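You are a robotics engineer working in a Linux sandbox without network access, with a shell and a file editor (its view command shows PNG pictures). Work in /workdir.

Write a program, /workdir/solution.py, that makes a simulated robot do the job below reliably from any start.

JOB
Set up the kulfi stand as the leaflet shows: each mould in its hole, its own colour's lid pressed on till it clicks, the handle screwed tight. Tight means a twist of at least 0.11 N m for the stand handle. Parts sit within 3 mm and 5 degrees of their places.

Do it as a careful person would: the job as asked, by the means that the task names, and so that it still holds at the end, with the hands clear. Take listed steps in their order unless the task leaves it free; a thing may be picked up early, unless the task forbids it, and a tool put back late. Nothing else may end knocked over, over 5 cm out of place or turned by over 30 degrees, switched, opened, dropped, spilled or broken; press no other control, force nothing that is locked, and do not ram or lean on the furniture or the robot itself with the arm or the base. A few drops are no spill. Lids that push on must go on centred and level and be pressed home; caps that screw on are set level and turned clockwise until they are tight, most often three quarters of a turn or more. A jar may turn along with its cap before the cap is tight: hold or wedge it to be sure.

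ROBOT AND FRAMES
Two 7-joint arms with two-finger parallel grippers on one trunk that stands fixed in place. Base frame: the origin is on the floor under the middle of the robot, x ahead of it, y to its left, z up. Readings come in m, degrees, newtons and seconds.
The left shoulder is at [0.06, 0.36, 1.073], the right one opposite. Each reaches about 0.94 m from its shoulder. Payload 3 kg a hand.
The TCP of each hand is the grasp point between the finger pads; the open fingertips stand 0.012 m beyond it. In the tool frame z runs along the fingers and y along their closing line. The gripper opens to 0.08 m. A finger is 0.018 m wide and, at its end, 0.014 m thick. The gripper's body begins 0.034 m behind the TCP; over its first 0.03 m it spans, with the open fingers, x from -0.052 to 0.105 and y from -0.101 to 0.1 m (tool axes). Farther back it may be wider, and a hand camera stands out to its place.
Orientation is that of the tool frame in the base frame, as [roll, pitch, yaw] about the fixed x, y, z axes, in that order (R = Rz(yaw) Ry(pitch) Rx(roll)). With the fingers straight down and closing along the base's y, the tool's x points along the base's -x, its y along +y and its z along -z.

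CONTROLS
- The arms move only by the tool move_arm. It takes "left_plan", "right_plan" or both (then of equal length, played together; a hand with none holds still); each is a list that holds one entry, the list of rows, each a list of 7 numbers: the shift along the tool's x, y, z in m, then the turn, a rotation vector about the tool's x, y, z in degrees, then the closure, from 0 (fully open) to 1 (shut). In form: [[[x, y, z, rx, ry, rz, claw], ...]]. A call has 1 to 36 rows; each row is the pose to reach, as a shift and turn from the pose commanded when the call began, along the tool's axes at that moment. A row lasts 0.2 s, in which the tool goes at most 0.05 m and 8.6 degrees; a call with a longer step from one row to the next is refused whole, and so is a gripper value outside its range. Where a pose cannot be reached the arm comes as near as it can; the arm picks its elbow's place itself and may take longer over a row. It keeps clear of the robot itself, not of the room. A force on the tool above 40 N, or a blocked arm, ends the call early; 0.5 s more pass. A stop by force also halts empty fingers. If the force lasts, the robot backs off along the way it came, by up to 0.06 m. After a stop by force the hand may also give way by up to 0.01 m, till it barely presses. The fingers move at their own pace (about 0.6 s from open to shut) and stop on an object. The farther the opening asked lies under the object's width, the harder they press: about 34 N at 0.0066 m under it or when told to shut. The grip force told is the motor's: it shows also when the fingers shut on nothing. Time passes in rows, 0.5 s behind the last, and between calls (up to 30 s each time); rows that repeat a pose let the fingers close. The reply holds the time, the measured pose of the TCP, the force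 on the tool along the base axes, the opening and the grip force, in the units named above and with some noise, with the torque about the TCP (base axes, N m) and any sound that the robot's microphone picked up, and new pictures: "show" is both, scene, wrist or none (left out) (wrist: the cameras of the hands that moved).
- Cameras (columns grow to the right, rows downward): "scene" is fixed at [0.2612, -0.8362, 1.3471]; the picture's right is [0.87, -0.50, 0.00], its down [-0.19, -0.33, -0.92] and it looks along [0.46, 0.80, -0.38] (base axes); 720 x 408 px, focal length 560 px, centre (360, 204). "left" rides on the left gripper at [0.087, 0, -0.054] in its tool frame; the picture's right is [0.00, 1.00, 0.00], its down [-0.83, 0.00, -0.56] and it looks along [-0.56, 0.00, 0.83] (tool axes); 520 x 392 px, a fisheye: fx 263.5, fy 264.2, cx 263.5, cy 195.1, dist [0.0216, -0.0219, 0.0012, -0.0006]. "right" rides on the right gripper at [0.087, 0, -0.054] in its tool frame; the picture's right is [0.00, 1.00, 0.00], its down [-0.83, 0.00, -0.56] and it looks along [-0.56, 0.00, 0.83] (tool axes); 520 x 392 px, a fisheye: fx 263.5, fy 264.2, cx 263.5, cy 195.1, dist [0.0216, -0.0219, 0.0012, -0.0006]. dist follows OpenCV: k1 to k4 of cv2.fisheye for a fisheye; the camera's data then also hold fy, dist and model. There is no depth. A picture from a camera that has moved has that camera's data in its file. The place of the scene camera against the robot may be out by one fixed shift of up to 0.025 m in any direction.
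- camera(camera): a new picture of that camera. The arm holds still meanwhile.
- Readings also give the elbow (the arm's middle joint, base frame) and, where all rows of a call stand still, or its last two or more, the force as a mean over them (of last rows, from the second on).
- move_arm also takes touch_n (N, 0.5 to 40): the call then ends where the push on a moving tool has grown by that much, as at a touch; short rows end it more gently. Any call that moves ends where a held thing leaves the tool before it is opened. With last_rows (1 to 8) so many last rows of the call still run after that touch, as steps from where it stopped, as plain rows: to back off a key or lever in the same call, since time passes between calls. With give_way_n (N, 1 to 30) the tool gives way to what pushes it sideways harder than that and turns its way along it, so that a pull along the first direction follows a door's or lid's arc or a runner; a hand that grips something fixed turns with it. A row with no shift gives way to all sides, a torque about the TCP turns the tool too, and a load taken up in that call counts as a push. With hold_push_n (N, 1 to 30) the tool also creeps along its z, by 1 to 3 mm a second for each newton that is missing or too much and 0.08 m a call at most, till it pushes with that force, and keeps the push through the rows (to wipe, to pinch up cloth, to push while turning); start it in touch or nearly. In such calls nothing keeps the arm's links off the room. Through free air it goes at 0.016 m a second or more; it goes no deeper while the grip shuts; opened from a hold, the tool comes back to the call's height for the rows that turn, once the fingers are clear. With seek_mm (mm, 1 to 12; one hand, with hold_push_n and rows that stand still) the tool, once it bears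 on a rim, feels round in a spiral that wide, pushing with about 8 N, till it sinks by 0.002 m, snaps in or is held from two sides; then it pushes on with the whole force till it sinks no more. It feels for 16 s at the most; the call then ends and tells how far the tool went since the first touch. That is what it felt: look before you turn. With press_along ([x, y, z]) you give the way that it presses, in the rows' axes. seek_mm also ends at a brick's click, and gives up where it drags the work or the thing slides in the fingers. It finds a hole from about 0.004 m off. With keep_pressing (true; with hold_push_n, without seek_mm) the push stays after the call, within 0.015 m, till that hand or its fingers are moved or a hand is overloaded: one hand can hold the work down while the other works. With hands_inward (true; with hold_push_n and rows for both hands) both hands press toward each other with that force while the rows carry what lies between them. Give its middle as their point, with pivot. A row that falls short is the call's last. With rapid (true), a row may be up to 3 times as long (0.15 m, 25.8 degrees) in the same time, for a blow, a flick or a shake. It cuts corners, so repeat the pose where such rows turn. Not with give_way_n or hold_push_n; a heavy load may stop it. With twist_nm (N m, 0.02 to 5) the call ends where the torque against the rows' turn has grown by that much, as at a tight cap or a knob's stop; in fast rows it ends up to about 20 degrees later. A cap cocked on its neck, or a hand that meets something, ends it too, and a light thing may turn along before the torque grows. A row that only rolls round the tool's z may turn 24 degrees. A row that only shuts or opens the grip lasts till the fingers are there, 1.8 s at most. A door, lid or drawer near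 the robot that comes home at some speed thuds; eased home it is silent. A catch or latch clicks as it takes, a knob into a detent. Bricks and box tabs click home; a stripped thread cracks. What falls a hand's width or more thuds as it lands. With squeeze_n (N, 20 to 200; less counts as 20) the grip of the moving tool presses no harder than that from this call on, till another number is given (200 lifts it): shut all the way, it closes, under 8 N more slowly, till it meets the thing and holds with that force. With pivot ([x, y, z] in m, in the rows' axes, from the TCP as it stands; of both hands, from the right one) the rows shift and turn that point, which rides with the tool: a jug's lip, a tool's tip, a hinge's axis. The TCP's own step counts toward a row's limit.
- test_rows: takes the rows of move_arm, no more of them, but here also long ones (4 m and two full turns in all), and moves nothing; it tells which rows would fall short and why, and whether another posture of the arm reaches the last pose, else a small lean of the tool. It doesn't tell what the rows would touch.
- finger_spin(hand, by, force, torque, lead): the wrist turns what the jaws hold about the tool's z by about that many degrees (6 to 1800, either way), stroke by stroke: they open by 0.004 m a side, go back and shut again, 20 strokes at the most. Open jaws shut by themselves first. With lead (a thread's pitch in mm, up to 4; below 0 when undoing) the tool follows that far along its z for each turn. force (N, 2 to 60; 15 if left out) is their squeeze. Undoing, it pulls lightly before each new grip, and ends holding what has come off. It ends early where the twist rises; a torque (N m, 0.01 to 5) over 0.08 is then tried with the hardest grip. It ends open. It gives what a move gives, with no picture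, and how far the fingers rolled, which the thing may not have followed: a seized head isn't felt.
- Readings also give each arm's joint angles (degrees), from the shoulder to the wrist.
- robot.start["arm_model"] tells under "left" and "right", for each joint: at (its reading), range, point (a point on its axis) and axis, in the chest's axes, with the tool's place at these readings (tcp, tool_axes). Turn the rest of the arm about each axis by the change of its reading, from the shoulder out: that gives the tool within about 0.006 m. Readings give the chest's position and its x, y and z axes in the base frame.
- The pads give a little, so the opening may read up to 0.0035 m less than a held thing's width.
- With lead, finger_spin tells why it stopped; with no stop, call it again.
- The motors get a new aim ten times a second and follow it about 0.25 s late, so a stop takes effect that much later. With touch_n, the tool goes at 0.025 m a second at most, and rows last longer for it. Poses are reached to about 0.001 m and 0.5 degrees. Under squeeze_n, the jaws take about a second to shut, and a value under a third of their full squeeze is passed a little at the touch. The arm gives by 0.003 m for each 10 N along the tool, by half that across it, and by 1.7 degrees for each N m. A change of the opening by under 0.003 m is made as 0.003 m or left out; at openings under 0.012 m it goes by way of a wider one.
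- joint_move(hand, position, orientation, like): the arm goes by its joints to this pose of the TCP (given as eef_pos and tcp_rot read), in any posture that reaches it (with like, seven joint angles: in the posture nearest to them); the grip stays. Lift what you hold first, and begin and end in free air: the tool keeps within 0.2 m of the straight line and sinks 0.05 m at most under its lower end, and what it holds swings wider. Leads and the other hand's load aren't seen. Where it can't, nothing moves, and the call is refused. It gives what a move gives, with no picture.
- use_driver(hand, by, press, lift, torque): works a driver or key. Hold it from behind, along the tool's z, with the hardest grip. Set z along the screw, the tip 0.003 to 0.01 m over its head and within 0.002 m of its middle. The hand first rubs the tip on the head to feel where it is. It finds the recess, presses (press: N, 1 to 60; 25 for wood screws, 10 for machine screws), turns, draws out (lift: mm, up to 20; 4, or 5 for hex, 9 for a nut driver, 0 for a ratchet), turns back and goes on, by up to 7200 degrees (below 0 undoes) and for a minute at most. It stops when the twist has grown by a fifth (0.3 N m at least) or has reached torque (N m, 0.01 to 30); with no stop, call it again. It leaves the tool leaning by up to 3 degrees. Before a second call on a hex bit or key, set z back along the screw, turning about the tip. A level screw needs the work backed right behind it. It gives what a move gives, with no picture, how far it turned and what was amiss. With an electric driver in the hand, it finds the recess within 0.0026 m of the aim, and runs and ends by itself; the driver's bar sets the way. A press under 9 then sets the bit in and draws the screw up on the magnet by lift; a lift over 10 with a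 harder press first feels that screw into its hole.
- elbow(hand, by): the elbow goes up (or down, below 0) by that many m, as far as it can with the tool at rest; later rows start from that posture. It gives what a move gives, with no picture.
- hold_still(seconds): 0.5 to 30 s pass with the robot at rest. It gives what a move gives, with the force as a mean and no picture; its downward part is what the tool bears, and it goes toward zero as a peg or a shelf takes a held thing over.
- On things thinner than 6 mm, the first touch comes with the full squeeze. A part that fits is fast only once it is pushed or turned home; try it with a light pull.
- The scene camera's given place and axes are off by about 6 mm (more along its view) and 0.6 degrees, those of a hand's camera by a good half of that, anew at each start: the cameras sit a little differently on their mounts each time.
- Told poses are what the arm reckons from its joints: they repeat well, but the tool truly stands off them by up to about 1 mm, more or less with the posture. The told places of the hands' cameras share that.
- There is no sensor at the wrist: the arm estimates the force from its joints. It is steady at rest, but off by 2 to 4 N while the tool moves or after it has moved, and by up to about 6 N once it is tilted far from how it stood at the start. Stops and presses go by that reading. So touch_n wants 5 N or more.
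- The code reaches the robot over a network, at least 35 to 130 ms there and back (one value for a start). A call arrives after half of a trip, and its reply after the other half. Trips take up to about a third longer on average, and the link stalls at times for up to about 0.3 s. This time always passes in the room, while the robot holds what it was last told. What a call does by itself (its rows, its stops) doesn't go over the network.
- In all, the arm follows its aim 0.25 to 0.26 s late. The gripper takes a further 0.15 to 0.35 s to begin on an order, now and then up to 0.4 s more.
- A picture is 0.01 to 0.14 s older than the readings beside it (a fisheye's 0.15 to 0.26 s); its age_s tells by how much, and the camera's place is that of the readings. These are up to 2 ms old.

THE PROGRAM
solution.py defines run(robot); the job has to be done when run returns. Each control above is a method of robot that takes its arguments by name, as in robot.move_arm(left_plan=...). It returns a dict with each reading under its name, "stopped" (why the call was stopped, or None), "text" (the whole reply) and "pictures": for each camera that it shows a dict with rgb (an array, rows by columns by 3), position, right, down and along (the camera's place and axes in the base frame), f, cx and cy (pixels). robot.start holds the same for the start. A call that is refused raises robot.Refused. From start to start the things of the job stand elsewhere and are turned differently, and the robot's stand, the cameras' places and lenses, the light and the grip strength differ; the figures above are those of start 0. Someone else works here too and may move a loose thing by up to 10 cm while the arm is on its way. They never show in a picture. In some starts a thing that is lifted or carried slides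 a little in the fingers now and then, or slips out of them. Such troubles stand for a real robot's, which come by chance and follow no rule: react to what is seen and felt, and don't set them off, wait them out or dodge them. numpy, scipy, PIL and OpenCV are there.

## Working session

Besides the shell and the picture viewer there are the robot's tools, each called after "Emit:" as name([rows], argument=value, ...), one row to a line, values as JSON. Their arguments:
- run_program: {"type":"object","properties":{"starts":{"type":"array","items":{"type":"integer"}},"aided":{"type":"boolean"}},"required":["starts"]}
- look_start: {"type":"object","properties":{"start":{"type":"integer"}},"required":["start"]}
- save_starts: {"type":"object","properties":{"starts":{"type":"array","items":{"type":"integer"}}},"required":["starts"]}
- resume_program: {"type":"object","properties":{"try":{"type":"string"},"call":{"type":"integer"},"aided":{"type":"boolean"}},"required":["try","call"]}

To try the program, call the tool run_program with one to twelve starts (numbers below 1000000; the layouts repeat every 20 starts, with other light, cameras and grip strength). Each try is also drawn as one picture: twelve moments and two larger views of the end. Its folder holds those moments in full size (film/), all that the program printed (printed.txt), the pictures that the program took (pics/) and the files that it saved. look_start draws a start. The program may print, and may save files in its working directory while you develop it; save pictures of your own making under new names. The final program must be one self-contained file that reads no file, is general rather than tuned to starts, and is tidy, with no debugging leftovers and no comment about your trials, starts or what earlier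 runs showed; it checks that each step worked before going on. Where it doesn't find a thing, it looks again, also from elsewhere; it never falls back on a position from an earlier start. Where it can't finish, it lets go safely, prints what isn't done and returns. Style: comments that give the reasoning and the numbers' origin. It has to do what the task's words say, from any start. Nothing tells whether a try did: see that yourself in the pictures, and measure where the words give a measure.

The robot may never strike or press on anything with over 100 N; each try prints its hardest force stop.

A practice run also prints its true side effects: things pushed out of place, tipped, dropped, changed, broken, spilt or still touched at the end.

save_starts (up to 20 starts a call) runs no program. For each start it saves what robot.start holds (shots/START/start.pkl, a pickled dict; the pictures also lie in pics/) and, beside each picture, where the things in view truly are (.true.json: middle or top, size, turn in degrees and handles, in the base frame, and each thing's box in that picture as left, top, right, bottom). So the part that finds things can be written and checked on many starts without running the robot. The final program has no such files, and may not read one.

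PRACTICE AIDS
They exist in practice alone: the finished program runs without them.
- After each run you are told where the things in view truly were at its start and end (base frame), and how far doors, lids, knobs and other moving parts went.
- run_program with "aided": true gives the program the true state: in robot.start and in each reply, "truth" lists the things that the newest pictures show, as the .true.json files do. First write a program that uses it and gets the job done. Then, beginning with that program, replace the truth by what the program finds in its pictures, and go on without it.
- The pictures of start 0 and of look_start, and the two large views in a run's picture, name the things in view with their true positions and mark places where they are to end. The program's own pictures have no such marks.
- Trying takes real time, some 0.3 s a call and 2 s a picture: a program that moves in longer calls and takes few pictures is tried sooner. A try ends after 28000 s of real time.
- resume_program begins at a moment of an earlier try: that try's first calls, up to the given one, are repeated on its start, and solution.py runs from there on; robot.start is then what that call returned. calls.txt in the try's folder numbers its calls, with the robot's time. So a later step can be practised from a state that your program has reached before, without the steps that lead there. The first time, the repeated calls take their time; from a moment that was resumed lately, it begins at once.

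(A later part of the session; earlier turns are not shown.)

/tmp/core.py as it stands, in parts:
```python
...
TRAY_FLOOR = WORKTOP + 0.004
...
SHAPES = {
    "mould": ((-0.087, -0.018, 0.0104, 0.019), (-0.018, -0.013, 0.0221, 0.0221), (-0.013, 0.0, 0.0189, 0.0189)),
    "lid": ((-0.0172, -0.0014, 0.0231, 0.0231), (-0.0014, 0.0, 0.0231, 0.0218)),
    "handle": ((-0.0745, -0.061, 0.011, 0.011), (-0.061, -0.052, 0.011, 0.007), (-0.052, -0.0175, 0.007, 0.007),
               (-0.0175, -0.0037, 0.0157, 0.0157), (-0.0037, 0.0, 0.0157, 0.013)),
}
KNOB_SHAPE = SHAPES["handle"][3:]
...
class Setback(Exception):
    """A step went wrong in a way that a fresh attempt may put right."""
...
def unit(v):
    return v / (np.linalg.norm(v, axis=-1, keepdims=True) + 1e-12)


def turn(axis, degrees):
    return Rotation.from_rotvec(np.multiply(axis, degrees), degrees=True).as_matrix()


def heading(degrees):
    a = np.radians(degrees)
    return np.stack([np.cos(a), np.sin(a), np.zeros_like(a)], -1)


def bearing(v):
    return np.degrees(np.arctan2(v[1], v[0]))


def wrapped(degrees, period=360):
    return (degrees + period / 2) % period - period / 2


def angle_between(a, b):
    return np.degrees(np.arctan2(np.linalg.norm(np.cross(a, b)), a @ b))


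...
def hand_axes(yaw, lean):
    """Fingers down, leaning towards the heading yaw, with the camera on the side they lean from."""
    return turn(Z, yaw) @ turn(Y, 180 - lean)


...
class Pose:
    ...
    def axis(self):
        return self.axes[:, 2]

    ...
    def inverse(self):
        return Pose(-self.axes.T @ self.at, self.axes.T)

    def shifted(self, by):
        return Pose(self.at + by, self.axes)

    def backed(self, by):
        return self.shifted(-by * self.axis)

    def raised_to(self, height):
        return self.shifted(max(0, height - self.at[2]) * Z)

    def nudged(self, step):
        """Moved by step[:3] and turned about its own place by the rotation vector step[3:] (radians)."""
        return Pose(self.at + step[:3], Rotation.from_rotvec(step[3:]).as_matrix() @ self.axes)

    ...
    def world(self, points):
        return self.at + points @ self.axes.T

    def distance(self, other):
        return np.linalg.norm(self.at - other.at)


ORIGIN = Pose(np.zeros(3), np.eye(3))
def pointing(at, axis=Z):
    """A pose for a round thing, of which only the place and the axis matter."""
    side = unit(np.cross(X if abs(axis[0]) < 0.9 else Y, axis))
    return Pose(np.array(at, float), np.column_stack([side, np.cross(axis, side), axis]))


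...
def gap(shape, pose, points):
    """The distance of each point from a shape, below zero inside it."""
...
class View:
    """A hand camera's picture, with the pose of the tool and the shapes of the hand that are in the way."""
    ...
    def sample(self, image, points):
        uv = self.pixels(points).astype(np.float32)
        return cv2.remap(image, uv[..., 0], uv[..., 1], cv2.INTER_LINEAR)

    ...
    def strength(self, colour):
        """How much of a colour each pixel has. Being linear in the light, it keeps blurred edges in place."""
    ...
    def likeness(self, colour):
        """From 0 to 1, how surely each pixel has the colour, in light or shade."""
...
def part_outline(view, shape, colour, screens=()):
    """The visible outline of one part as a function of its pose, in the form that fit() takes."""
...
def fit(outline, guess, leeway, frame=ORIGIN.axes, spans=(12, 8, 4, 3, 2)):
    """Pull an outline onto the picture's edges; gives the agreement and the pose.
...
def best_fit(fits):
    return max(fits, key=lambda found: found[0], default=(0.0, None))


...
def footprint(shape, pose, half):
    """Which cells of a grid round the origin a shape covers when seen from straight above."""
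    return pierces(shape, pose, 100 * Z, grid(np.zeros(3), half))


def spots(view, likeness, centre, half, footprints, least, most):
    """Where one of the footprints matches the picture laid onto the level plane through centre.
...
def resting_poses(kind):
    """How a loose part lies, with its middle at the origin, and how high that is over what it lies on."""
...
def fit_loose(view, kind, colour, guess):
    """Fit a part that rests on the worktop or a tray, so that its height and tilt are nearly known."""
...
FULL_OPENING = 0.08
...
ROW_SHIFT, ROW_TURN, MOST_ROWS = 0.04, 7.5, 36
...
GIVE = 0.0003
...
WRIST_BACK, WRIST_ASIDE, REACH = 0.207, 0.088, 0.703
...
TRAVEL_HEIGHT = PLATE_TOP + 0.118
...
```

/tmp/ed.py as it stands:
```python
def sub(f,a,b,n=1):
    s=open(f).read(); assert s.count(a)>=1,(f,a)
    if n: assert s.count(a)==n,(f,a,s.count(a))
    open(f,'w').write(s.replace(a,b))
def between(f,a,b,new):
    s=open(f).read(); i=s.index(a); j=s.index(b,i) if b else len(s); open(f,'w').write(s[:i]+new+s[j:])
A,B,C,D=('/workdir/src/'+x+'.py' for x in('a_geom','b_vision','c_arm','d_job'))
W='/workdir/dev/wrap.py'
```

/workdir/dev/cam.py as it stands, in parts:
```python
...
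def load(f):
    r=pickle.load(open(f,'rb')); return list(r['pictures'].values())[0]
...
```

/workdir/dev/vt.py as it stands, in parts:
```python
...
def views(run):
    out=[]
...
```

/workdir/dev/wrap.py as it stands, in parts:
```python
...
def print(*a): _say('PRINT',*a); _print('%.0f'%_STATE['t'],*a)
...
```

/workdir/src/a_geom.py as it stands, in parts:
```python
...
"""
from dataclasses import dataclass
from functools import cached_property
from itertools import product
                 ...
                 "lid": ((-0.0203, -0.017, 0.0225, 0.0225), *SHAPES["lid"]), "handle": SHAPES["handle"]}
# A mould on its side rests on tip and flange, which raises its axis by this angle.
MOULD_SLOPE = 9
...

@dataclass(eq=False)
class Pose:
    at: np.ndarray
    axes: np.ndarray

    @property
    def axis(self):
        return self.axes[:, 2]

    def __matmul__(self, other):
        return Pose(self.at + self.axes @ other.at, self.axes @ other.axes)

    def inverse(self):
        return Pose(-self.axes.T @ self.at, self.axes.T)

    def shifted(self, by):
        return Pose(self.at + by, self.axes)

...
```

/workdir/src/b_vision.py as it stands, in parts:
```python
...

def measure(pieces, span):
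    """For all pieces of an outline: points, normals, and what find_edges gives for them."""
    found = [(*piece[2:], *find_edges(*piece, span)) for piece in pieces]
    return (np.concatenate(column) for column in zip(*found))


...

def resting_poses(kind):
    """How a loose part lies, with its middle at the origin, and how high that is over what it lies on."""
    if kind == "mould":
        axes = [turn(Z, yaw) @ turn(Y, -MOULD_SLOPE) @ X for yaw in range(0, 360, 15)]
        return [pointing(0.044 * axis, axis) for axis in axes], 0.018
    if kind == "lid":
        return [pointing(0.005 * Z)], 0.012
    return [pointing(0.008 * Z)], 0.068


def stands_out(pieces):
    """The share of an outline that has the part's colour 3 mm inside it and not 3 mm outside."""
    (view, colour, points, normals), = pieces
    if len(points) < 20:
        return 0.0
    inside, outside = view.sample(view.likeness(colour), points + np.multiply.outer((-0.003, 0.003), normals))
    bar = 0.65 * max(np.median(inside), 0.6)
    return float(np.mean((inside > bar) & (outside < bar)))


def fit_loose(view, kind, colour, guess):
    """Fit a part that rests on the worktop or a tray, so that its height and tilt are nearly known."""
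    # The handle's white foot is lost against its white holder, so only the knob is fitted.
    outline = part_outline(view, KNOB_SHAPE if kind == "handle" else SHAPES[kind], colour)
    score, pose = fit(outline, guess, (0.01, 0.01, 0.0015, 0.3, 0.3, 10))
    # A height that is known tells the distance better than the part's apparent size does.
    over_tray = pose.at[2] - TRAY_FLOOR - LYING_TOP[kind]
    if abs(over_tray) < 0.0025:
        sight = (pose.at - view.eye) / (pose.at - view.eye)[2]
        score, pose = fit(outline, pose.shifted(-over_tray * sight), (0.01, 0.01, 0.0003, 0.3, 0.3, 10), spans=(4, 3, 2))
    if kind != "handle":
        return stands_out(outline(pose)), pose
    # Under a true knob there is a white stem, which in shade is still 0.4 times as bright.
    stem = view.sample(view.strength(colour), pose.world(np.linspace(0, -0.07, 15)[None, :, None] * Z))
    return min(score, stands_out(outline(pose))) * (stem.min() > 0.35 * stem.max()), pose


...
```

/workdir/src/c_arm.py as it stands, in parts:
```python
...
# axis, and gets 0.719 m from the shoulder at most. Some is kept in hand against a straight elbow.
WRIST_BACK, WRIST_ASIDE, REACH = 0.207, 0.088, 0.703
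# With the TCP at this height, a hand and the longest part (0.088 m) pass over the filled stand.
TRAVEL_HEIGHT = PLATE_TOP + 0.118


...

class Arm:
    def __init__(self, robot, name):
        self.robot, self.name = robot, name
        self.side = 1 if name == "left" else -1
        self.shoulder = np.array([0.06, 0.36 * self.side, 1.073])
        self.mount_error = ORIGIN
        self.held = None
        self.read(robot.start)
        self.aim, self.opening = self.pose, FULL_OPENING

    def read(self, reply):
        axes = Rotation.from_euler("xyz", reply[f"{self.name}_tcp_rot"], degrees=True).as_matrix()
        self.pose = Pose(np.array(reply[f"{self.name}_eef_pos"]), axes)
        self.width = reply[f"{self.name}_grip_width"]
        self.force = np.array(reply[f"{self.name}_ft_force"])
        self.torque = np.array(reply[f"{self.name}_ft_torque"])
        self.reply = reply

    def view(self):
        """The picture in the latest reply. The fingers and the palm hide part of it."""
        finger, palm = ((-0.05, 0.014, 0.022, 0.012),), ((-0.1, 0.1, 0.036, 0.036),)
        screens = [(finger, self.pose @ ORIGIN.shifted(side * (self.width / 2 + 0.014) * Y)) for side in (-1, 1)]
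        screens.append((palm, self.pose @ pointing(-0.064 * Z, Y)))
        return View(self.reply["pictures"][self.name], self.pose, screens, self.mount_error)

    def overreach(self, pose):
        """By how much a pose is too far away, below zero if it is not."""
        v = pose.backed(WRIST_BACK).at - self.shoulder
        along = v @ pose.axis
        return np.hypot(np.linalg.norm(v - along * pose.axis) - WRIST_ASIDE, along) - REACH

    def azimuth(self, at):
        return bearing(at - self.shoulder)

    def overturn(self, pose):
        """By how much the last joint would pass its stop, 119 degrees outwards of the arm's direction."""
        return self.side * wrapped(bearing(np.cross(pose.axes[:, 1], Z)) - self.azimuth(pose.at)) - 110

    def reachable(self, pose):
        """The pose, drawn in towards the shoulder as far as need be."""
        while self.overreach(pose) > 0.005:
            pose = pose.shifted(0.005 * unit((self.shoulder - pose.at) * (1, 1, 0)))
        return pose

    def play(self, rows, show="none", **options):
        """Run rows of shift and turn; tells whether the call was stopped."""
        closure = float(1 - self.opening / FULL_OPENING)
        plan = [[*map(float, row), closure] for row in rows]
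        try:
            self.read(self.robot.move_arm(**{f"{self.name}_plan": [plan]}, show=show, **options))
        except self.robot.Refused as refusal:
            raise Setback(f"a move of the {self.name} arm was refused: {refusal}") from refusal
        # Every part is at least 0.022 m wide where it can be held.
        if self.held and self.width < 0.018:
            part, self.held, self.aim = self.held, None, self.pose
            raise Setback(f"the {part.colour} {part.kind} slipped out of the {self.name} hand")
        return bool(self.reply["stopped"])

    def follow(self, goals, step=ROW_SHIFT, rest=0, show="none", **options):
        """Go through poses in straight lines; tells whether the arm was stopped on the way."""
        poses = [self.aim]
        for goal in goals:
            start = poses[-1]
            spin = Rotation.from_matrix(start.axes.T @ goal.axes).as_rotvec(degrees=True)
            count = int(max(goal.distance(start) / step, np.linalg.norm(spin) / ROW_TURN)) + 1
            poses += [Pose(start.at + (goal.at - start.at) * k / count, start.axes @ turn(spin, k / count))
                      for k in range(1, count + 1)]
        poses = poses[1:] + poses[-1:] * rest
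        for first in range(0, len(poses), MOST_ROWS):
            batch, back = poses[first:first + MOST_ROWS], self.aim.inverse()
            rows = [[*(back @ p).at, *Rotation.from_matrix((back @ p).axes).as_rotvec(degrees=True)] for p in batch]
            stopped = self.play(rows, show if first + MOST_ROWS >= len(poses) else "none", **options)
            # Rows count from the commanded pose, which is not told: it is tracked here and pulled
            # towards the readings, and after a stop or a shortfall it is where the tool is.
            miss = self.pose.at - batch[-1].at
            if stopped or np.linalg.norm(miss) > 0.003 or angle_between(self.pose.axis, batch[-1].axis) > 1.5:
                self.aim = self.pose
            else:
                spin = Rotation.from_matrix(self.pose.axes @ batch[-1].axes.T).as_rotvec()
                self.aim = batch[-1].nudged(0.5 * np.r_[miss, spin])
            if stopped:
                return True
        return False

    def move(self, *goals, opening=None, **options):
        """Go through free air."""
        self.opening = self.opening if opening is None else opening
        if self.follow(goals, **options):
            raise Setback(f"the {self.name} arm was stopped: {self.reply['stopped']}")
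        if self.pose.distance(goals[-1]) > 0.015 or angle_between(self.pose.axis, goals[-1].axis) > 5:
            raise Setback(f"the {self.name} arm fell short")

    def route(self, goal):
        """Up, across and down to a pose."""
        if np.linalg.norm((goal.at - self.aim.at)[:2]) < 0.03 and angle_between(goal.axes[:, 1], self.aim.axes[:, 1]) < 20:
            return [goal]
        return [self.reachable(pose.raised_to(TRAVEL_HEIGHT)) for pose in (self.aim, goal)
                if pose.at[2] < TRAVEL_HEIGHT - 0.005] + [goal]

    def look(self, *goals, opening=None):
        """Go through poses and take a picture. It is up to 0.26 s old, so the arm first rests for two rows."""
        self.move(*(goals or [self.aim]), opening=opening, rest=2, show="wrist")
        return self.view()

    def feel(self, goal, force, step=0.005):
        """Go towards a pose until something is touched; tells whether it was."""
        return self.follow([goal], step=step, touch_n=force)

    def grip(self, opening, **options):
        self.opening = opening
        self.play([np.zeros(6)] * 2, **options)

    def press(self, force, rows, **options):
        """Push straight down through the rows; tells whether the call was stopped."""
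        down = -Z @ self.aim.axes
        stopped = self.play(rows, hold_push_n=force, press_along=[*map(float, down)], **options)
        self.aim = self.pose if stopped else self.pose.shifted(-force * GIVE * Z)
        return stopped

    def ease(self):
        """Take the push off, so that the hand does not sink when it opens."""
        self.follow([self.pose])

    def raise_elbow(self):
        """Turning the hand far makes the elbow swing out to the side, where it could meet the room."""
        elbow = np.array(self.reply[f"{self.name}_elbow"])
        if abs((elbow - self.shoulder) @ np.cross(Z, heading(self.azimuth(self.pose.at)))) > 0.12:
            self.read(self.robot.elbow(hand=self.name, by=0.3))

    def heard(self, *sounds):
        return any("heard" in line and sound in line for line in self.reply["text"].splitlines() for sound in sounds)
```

```bash
cd /workdir; rm -rf /tmp/src_v2; cp -r src /tmp/src_v2; grep -h SEATED runs/012*/log.txt | awk '{print $5,int($8*10)/10}' | sort | uniq -c | tr '\n' ' '; echo; grep -h " STAND " runs/012*/log.txt | awk '{print int($5*10)/10}' | sort | uniq -c| tr '\n' ' '
python3 - <<'E'
exec(open('/tmp/ed.py').read())
sub(A,'''from dataclasses import dataclass
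''','''from contextlib import suppress
from dataclasses import dataclass
''')
between(A,'# A mould on its side rests','HUES =','''# The ways in which a loose part rests: the slope of its axis (a lying one rests on its two widest
# ends), the height of its top face over the tray's floor, and how far behind that face the middle
# of its picture from above is. The handle only lies if it has fallen.
POSTURES = {"mould": ((9, 0.0245, 0.044),), "lid": ((90, 0.0175, 0.005),),
            "handle": ((90, 0.0755, 0.008), (5, 0.016, 0.037))}
# The parts' hues in the hand cameras' pictures.
''')
sub(A,'''    def __matmul__(self, other):''','''    @property
    def upright(self):
        return self.axis[2] > 0.7

    def __matmul__(self, other):''')

# ---- vision
sub(B,'''def measure(pieces, span):''','''def joined(outlines):
    return lambda pose: [piece for outline in outlines for piece in outline(pose)]


def measure(pieces, span):''')
between(B,'def resting_poses(kind):','def stands_out','')
between(B,'def fit_loose(view',None,'''def fit_loose(views, kind, colour, guess):
    """Fit a loose part. From one view its height and tilt are taken as guessed; two views measure them too."""
    # A standing handle's white foot is lost against its white holder, so only the knob is fitted.
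    knob = kind == "handle" and guess.upright
    outlines = [part_outline(view, KNOB_SHAPE if knob else SHAPES[kind], colour) for view in views]
    leeway = (0.01, 0.01, 0.0002, 0.3, 0.3, 10) if len(views) == 1 else (0.01, 0.01, 0.005, 5, 5, 10)
    edges, pose = fit(joined(outlines), guess, leeway, spans=(12, 8, 6, 4, 3, 2))
    score = min(stands_out(outline(pose)) for outline in outlines)
    if kind != "handle":
        return score, pose
    # There are other white things about, but only the handle is white all along its stem, which
    # in shade is still 0.4 times as bright as the knob.
    stem = views[0].sample(views[0].strength(colour), pose.world(np.linspace(0, -0.07, 15)[None, :, None] * Z))
    return min(score, edges) * (stem.min() > 0.35 * stem.max()), pose


def search_loose(view, kind, colour, centre, half):
    """The loose parts of one kind and colour that the view shows round a place, best first."""
    found = []
    for slope, top, middle in POSTURES[kind]:
        axes = [turn(Z, yaw) @ turn(Y, -slope) @ X for yaw in range(0, 360 if slope < 90 else 1, 15)]
        poses = [pointing(middle * axis, axis) for axis in axes]
        footprints = [footprint(SHAPES[kind], pose, 0.062) for pose in poses]
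        level = np.r_[centre[:2], TRAY_FLOOR + top - poses[0].at[2]]
        fits = [fit_loose([view], kind, colour, poses[k].shifted(at))
                for at, k in spots(view, view.likeness(colour), level, half, footprints, 0.2, 12)]
        found += [pose for score, pose in sorted(fits, key=lambda f: -f[0]) if score > CLEAR]
    if kind == "lid":
        # From above, the wide end of a mould looks much like a lid.
        moulds = search_loose(view, "mould", colour, centre, half + 0.04)
        found = [pose for pose in found if all(gap(SHAPES["mould"], mould, pose.at) > 0.01 for mould in moulds)]
    return found


def fit_held(views, tool, part):
    """Find how a part sits in a hand; gives the agreement and its pose in tool axes.

    Between flat pads it can slide and pitch, and rock a little; it turns about the TCP as it does.
    """
    outlines = joined([part_outline(view, part.shape, part.colour) for view in views])
    rock = 4 if part.kind == "mould" else 1
    leeway = (0.004, 0.001, 0.004, rock, 6, rock)

    def outline(pose):
        return outlines(pose @ part.pose)
    score, pose = fit(outline, tool, leeway, tool.axes)
    # One fit reaches over about 5 mm and 10 degrees, so others start farther off, in two rings.
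    for shift, pitch in ((0.009, 18), (0.017, 34)):
        slides = [Pose(np.array([x, 0, z]), turn(Y, by))
                  for x, z, by in product((0, -shift, shift), (0, 0.009), (0, -pitch, pitch))]
        slid = best_fit(fit(outline, tool @ slide, leeway, tool.axes, (28, 18, 12, 8, 4, 3, 2)) for slide in slides)
        # Starting afresh from the better fit frees it from the pull of its first guess.
        score, pose = fit(outline, slid[1] if slid[0] > score + 0.04 else pose, leeway, tool.axes, (6, 4, 3, 2))
        if score > 0.6:
            break
    return score, tool.inverse() @ pose @ part.pose


''')
sub(B,'''def stands_out(pieces):''','''# A part that is in plain view stands out along three quarters of its outline or more.
CLEAR = 0.66


def stands_out(pieces):''')

# ---- arms
between(C,'class Arm:',None,'''class Arm:
    def __init__(self, robot, name):
        self.robot, self.name = robot, name
        self.side = 1 if name == "left" else -1
        self.shoulder = np.array([0.06, 0.36 * self.side, 1.073])
        self.mount_error = ORIGIN
        self.held = None
        # The tool's pose when it took the held part; None if the other hand passed it over.
        self.taken_at = None
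        self.heard_click = False
        self.read(robot.start)
        self.aim, self.opening = self.pose, FULL_OPENING

    def read(self, reply):
        axes = Rotation.from_euler("xyz", reply[f"{self.name}_tcp_rot"], degrees=True).as_matrix()
        self.pose = Pose(np.array(reply[f"{self.name}_eef_pos"]), axes)
        self.width = reply[f"{self.name}_grip_width"]
        self.twist = reply[f"{self.name}_ft_torque"][2]
        self.heard_click |= any(line.startswith("heard") and ("snap" in line or "click" in line)
                                for line in reply["text"].splitlines())
        self.reply = reply

    def call(self, control, **arguments):
        try:
            self.read(control(**arguments))
        except self.robot.Refused as refusal:
            raise Setback(f"a move of the {self.name} arm was refused: {refusal}") from refusal
        # The thinnest thing to hold is the handle's stem, 0.014 m across.
        if self.held and self.width < 0.009:
            part, self.held, self.aim = self.held, None, self.pose
            raise Setback(f"the {part} slipped out of the {self.name} hand")

    def view(self):
        """The picture in the latest reply. The fingers and the palm hide part of it."""
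        finger, palm = ((-0.05, 0.014, 0.022, 0.012),), ((-0.1, 0.1, 0.036, 0.036),)
        screens = [(finger, self.pose @ ORIGIN.shifted(side * (self.width / 2 + 0.014) * Y)) for side in (-1, 1)]
        screens.append((palm, self.pose @ pointing(-0.064 * Z, Y)))
        return View(self.reply["pictures"][self.name], self.pose, screens, self.mount_error)

    def overreach(self, pose):
        """By how much a pose is too far away, below zero if it is not."""
        v = pose.backed(WRIST_BACK).at - self.shoulder
        along = v @ pose.axis
        return np.hypot(np.linalg.norm(v - along * pose.axis) - WRIST_ASIDE, along) - REACH

    def reachable(self, pose):
        """The pose, drawn in towards the shoulder as far as need be."""
        while self.overreach(pose) > 0.005:
            pose = pose.shifted(0.005 * unit((self.shoulder - pose.at) * (1, 1, 0)))
        return pose

    def azimuth(self, at):
        return bearing(at - self.shoulder)

    def wrist(self, pose):
        """The last joint's angle from the middle of its range, which is 45 degrees inwards of the arm's line."""
        return wrapped(bearing(np.cross(pose.axes[:, 1], Z)) - self.azimuth(pose.at) + 45 * self.side)

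    def play(self, rows, show="none", **options):
        """Run rows of shift and turn; tells whether the call was stopped."""
        closure = float(1 - self.opening / FULL_OPENING)
        plan = [[*map(float, row), closure] for row in rows]
        self.call(self.robot.move_arm, **{f"{self.name}_plan": [plan]}, show=show, **options)
        return bool(self.reply["stopped"])

    def follow(self, goals, step=ROW_SHIFT, rest=0, show="none", **options):
        """Go through poses in straight lines; tells whether the arm was stopped on the way."""
        poses = [self.aim]
        for goal in goals:
            start = poses[-1]
            if self.overreach(goal) > max(0.011, self.overreach(start) + 0.001):
                raise Setback(f"the {self.name} arm would have to stretch too far")
            spin = Rotation.from_matrix(start.axes.T @ goal.axes).as_rotvec(degrees=True)
            count = int(max(goal.distance(start) / step, np.linalg.norm(spin) / ROW_TURN)) + 1
            poses += [Pose(start.at + (goal.at - start.at) * k / count, start.axes @ turn(spin, k / count))
                      for k in range(1, count + 1)]
        poses = poses[1:] + poses[-1:] * rest
        for first in range(0, len(poses), MOST_ROWS):
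            batch, back = poses[first:first + MOST_ROWS], self.aim.inverse()
            rows = [[*(back @ p).at, *Rotation.from_matrix((back @ p).axes).as_rotvec(degrees=True)] for p in batch]
            stopped = self.play(rows, show if first + MOST_ROWS >= len(poses) else "none", **options)
            # Rows count from the commanded pose, which is not told: it is tracked here and pulled
            # towards the readings, and after a stop or a shortfall it is where the tool is.
            miss = self.pose.at - batch[-1].at
            if stopped or np.linalg.norm(miss) > 0.003 or angle_between(self.pose.axis, batch[-1].axis) > 1.5:
                self.aim = self.pose
            else:
                spin = Rotation.from_matrix(self.pose.axes @ batch[-1].axes.T).as_rotvec()
                self.aim = batch[-1].nudged(0.5 * np.r_[miss, spin])
            if stopped:
                return True
        return False

    def move(self, *goals, opening=None, **options):
        """Go through free air."""
        self.opening = self.opening if opening is None else opening
        if self.follow(goals, **options):
            raise Setback(f"the {self.name} arm was stopped: {self.reply['stopped']}")
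        if self.pose.distance(goals[-1]) > 0.015 or angle_between(self.pose.axis, goals[-1].axis) > 5:
            raise Setback(f"the {self.name} arm fell short")

    def route(self, goal):
        """Up, across and down to a pose, turning the hand the way round that its last joint can go."""
        sweep = self.wrist(goal) - self.wrist(self.aim)
        if np.linalg.norm((goal.at - self.aim.at)[:2]) < 0.03 and abs(sweep) < 20:
            return [goal]
        start, end = (self.reachable(pose.raised_to(TRAVEL_HEIGHT)) for pose in (self.aim, goal))
        halfway = Pose((start.at + end.at) / 2, hand_axes(bearing(np.cross(start.axes[:, 1], Z)) + sweep / 2, 0))
        steps = ((start, self.aim.at[2] < TRAVEL_HEIGHT - 0.005), (self.reachable(halfway), abs(sweep) > 135),
                 (end, goal.at[2] < TRAVEL_HEIGHT - 0.005), (goal, True))
        return [pose for pose, needed in steps if needed]

    def look(self, *goals, opening=None):
        """Go through poses and take a picture. It is up to 0.26 s old, so the arm first rests for two rows."""
        self.move(*(goals or [self.aim]), opening=opening, rest=2, show="wrist")
        return self.view()

    def look_from(self, pose, opening=None):
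        return self.look(*self.route(self.reachable(pose)), opening=opening)

    def feel(self, goal, force, step=0.005):
        """Go towards a pose until something is touched; tells whether it was."""
        return self.follow([goal], step=step, touch_n=force)

    def grip(self, opening, **options):
        """Open or shut the hand. A part that jumps in the closing jaws ends the call before they are done."""
        self.opening = opening
        if self.play(still(2), **options):
            self.play(still(2), **options)

    def let_go(self, opening):
        self.held = None
        self.grip(opening)

    def press(self, force, rows, **options):
        """Push straight down through the rows; tells whether the call was stopped."""
        down = -Z @ self.aim.axes
        stopped = self.play(rows, hold_push_n=force, press_along=[*map(float, down)], **options)
        self.aim = self.pose if stopped else self.pose.shifted(-force * GIVE * Z)
        return stopped

    def ease(self):
        """Take the push off, so that the hand does not sink when it opens."""
        self.follow([self.pose])

    def raise_elbow(self):
        """Turning the hand far makes the elbow swing out to the side, where it could meet the room."""
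        elbow = np.array(self.reply[f"{self.name}_elbow"])
        if abs((elbow - self.shoulder) @ np.cross(Z, heading(self.azimuth(self.pose.at)))) > 0.12:
            self.call(self.robot.elbow, hand=self.name, by=0.3)

    def refold(self, pose):
        """Go to a pose by the joints, in the posture that the arm began with: the way out of a joint's stop."""
        self.call(self.robot.joint_move, hand=self.name, position=pose.at.tolist(),
                  orientation=Rotation.from_matrix(pose.axes).as_euler("xyz", degrees=True).tolist(),
                  like=list(self.robot.start[f"{self.name}_joint angles"]))
        self.aim = self.pose


''')
sub(C,'''@dataclass(eq=False)
class Part:''','''def still(count):
    return [np.zeros(6)] * count


def rolling(degrees, pace):
    """Rows that roll the tool about its own axis, clockwise seen from above, by at most pace a row."""
    return [(0, 0, 0, 0, 0, by) for by in np.linspace(0, degrees, int(abs(degrees) / pace) + 2)[1:]]


@dataclass(eq=False)
class Part:''')
sub(C,'''    @property
    def shape(self):
        return SHAPES[self.kind]
''','''    def __str__(self):
        return f"{self.colour} {self.kind}"

    @property
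    def shape(self):
        return SHAPES[self.kind]
''')
sub(C,'''WRIST_BACK, WRIST_ASIDE, REACH = 0.207, 0.088, 0.703
''','''WRIST_BACK, WRIST_ASIDE, REACH = 0.207, 0.088, 0.703
# The last joint turns 166 degrees either way.
WRIST_RANGE = 155
''')
E
grep -h -m2 "heard" runs/012_start103/calls.txt | head -3; python3 - <<'E'
import pickle
s=pickle.load(open('/workdir/shots/0/start.pkl','rb')); print(s.keys()); print(s['text'][:300]); print([ (j['range']) for j in s['arm_model']['left']['joints']] if 'joints' in s['arm_model']['left'] else s['arm_model']['left'].keys())
E
grep -h -m1 "heard" /workdir/runs/012_start103/log.txt | cut -c150-
```

```text
     10 lid 0.8      58 lid 0.9       4 lid 1      12 mould 0.9      60 mould 1 
      1 0.6      53 0.7     201 0.8      73 0.9 dict_keys(['stopped', 'text', 'time', 'left_eef_pos', 'left_tcp_rot', 'left_ft_force', 'left_ft_torque', 'left_grip_width', 'left_grip_force', 'left_joint angles', 'left_elbow', 'right_eef_pos', 'right_tcp_rot', 'right_ft_force', 'right_ft_torque', 'right_grip_width', 'right_grip_force', 'right_joint angles', 'right_elbow', 'chest position', 'chest axes', 'pictures', 'arm_model'])
time: 0.0
left_eef_pos: [0.5517, 0.2024, 1.1532]
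left_tcp_rot: [-180.0, 0.0, 179.9]
left_ft_force: [0.0, 0.0, 0.0]
left_ft_torque: [0.0, 0.0, 0.0]
left_grip_width: 0.0799
left_grip_force: 0.1
left_joint angles: [10.5, -8.2, 6.8, 115.6, 1.0, 72.5, 16.9]
left_elbow: [0.0941, 0.344, 1.3971]
right_eef_p
dict_keys(['at', 'range', 'point', 'axis', 'slides', 'tcp', 'tool_axes'])
0, 3.0, 73.0, -13.0, 63.0, 85.0] heard: snap
```

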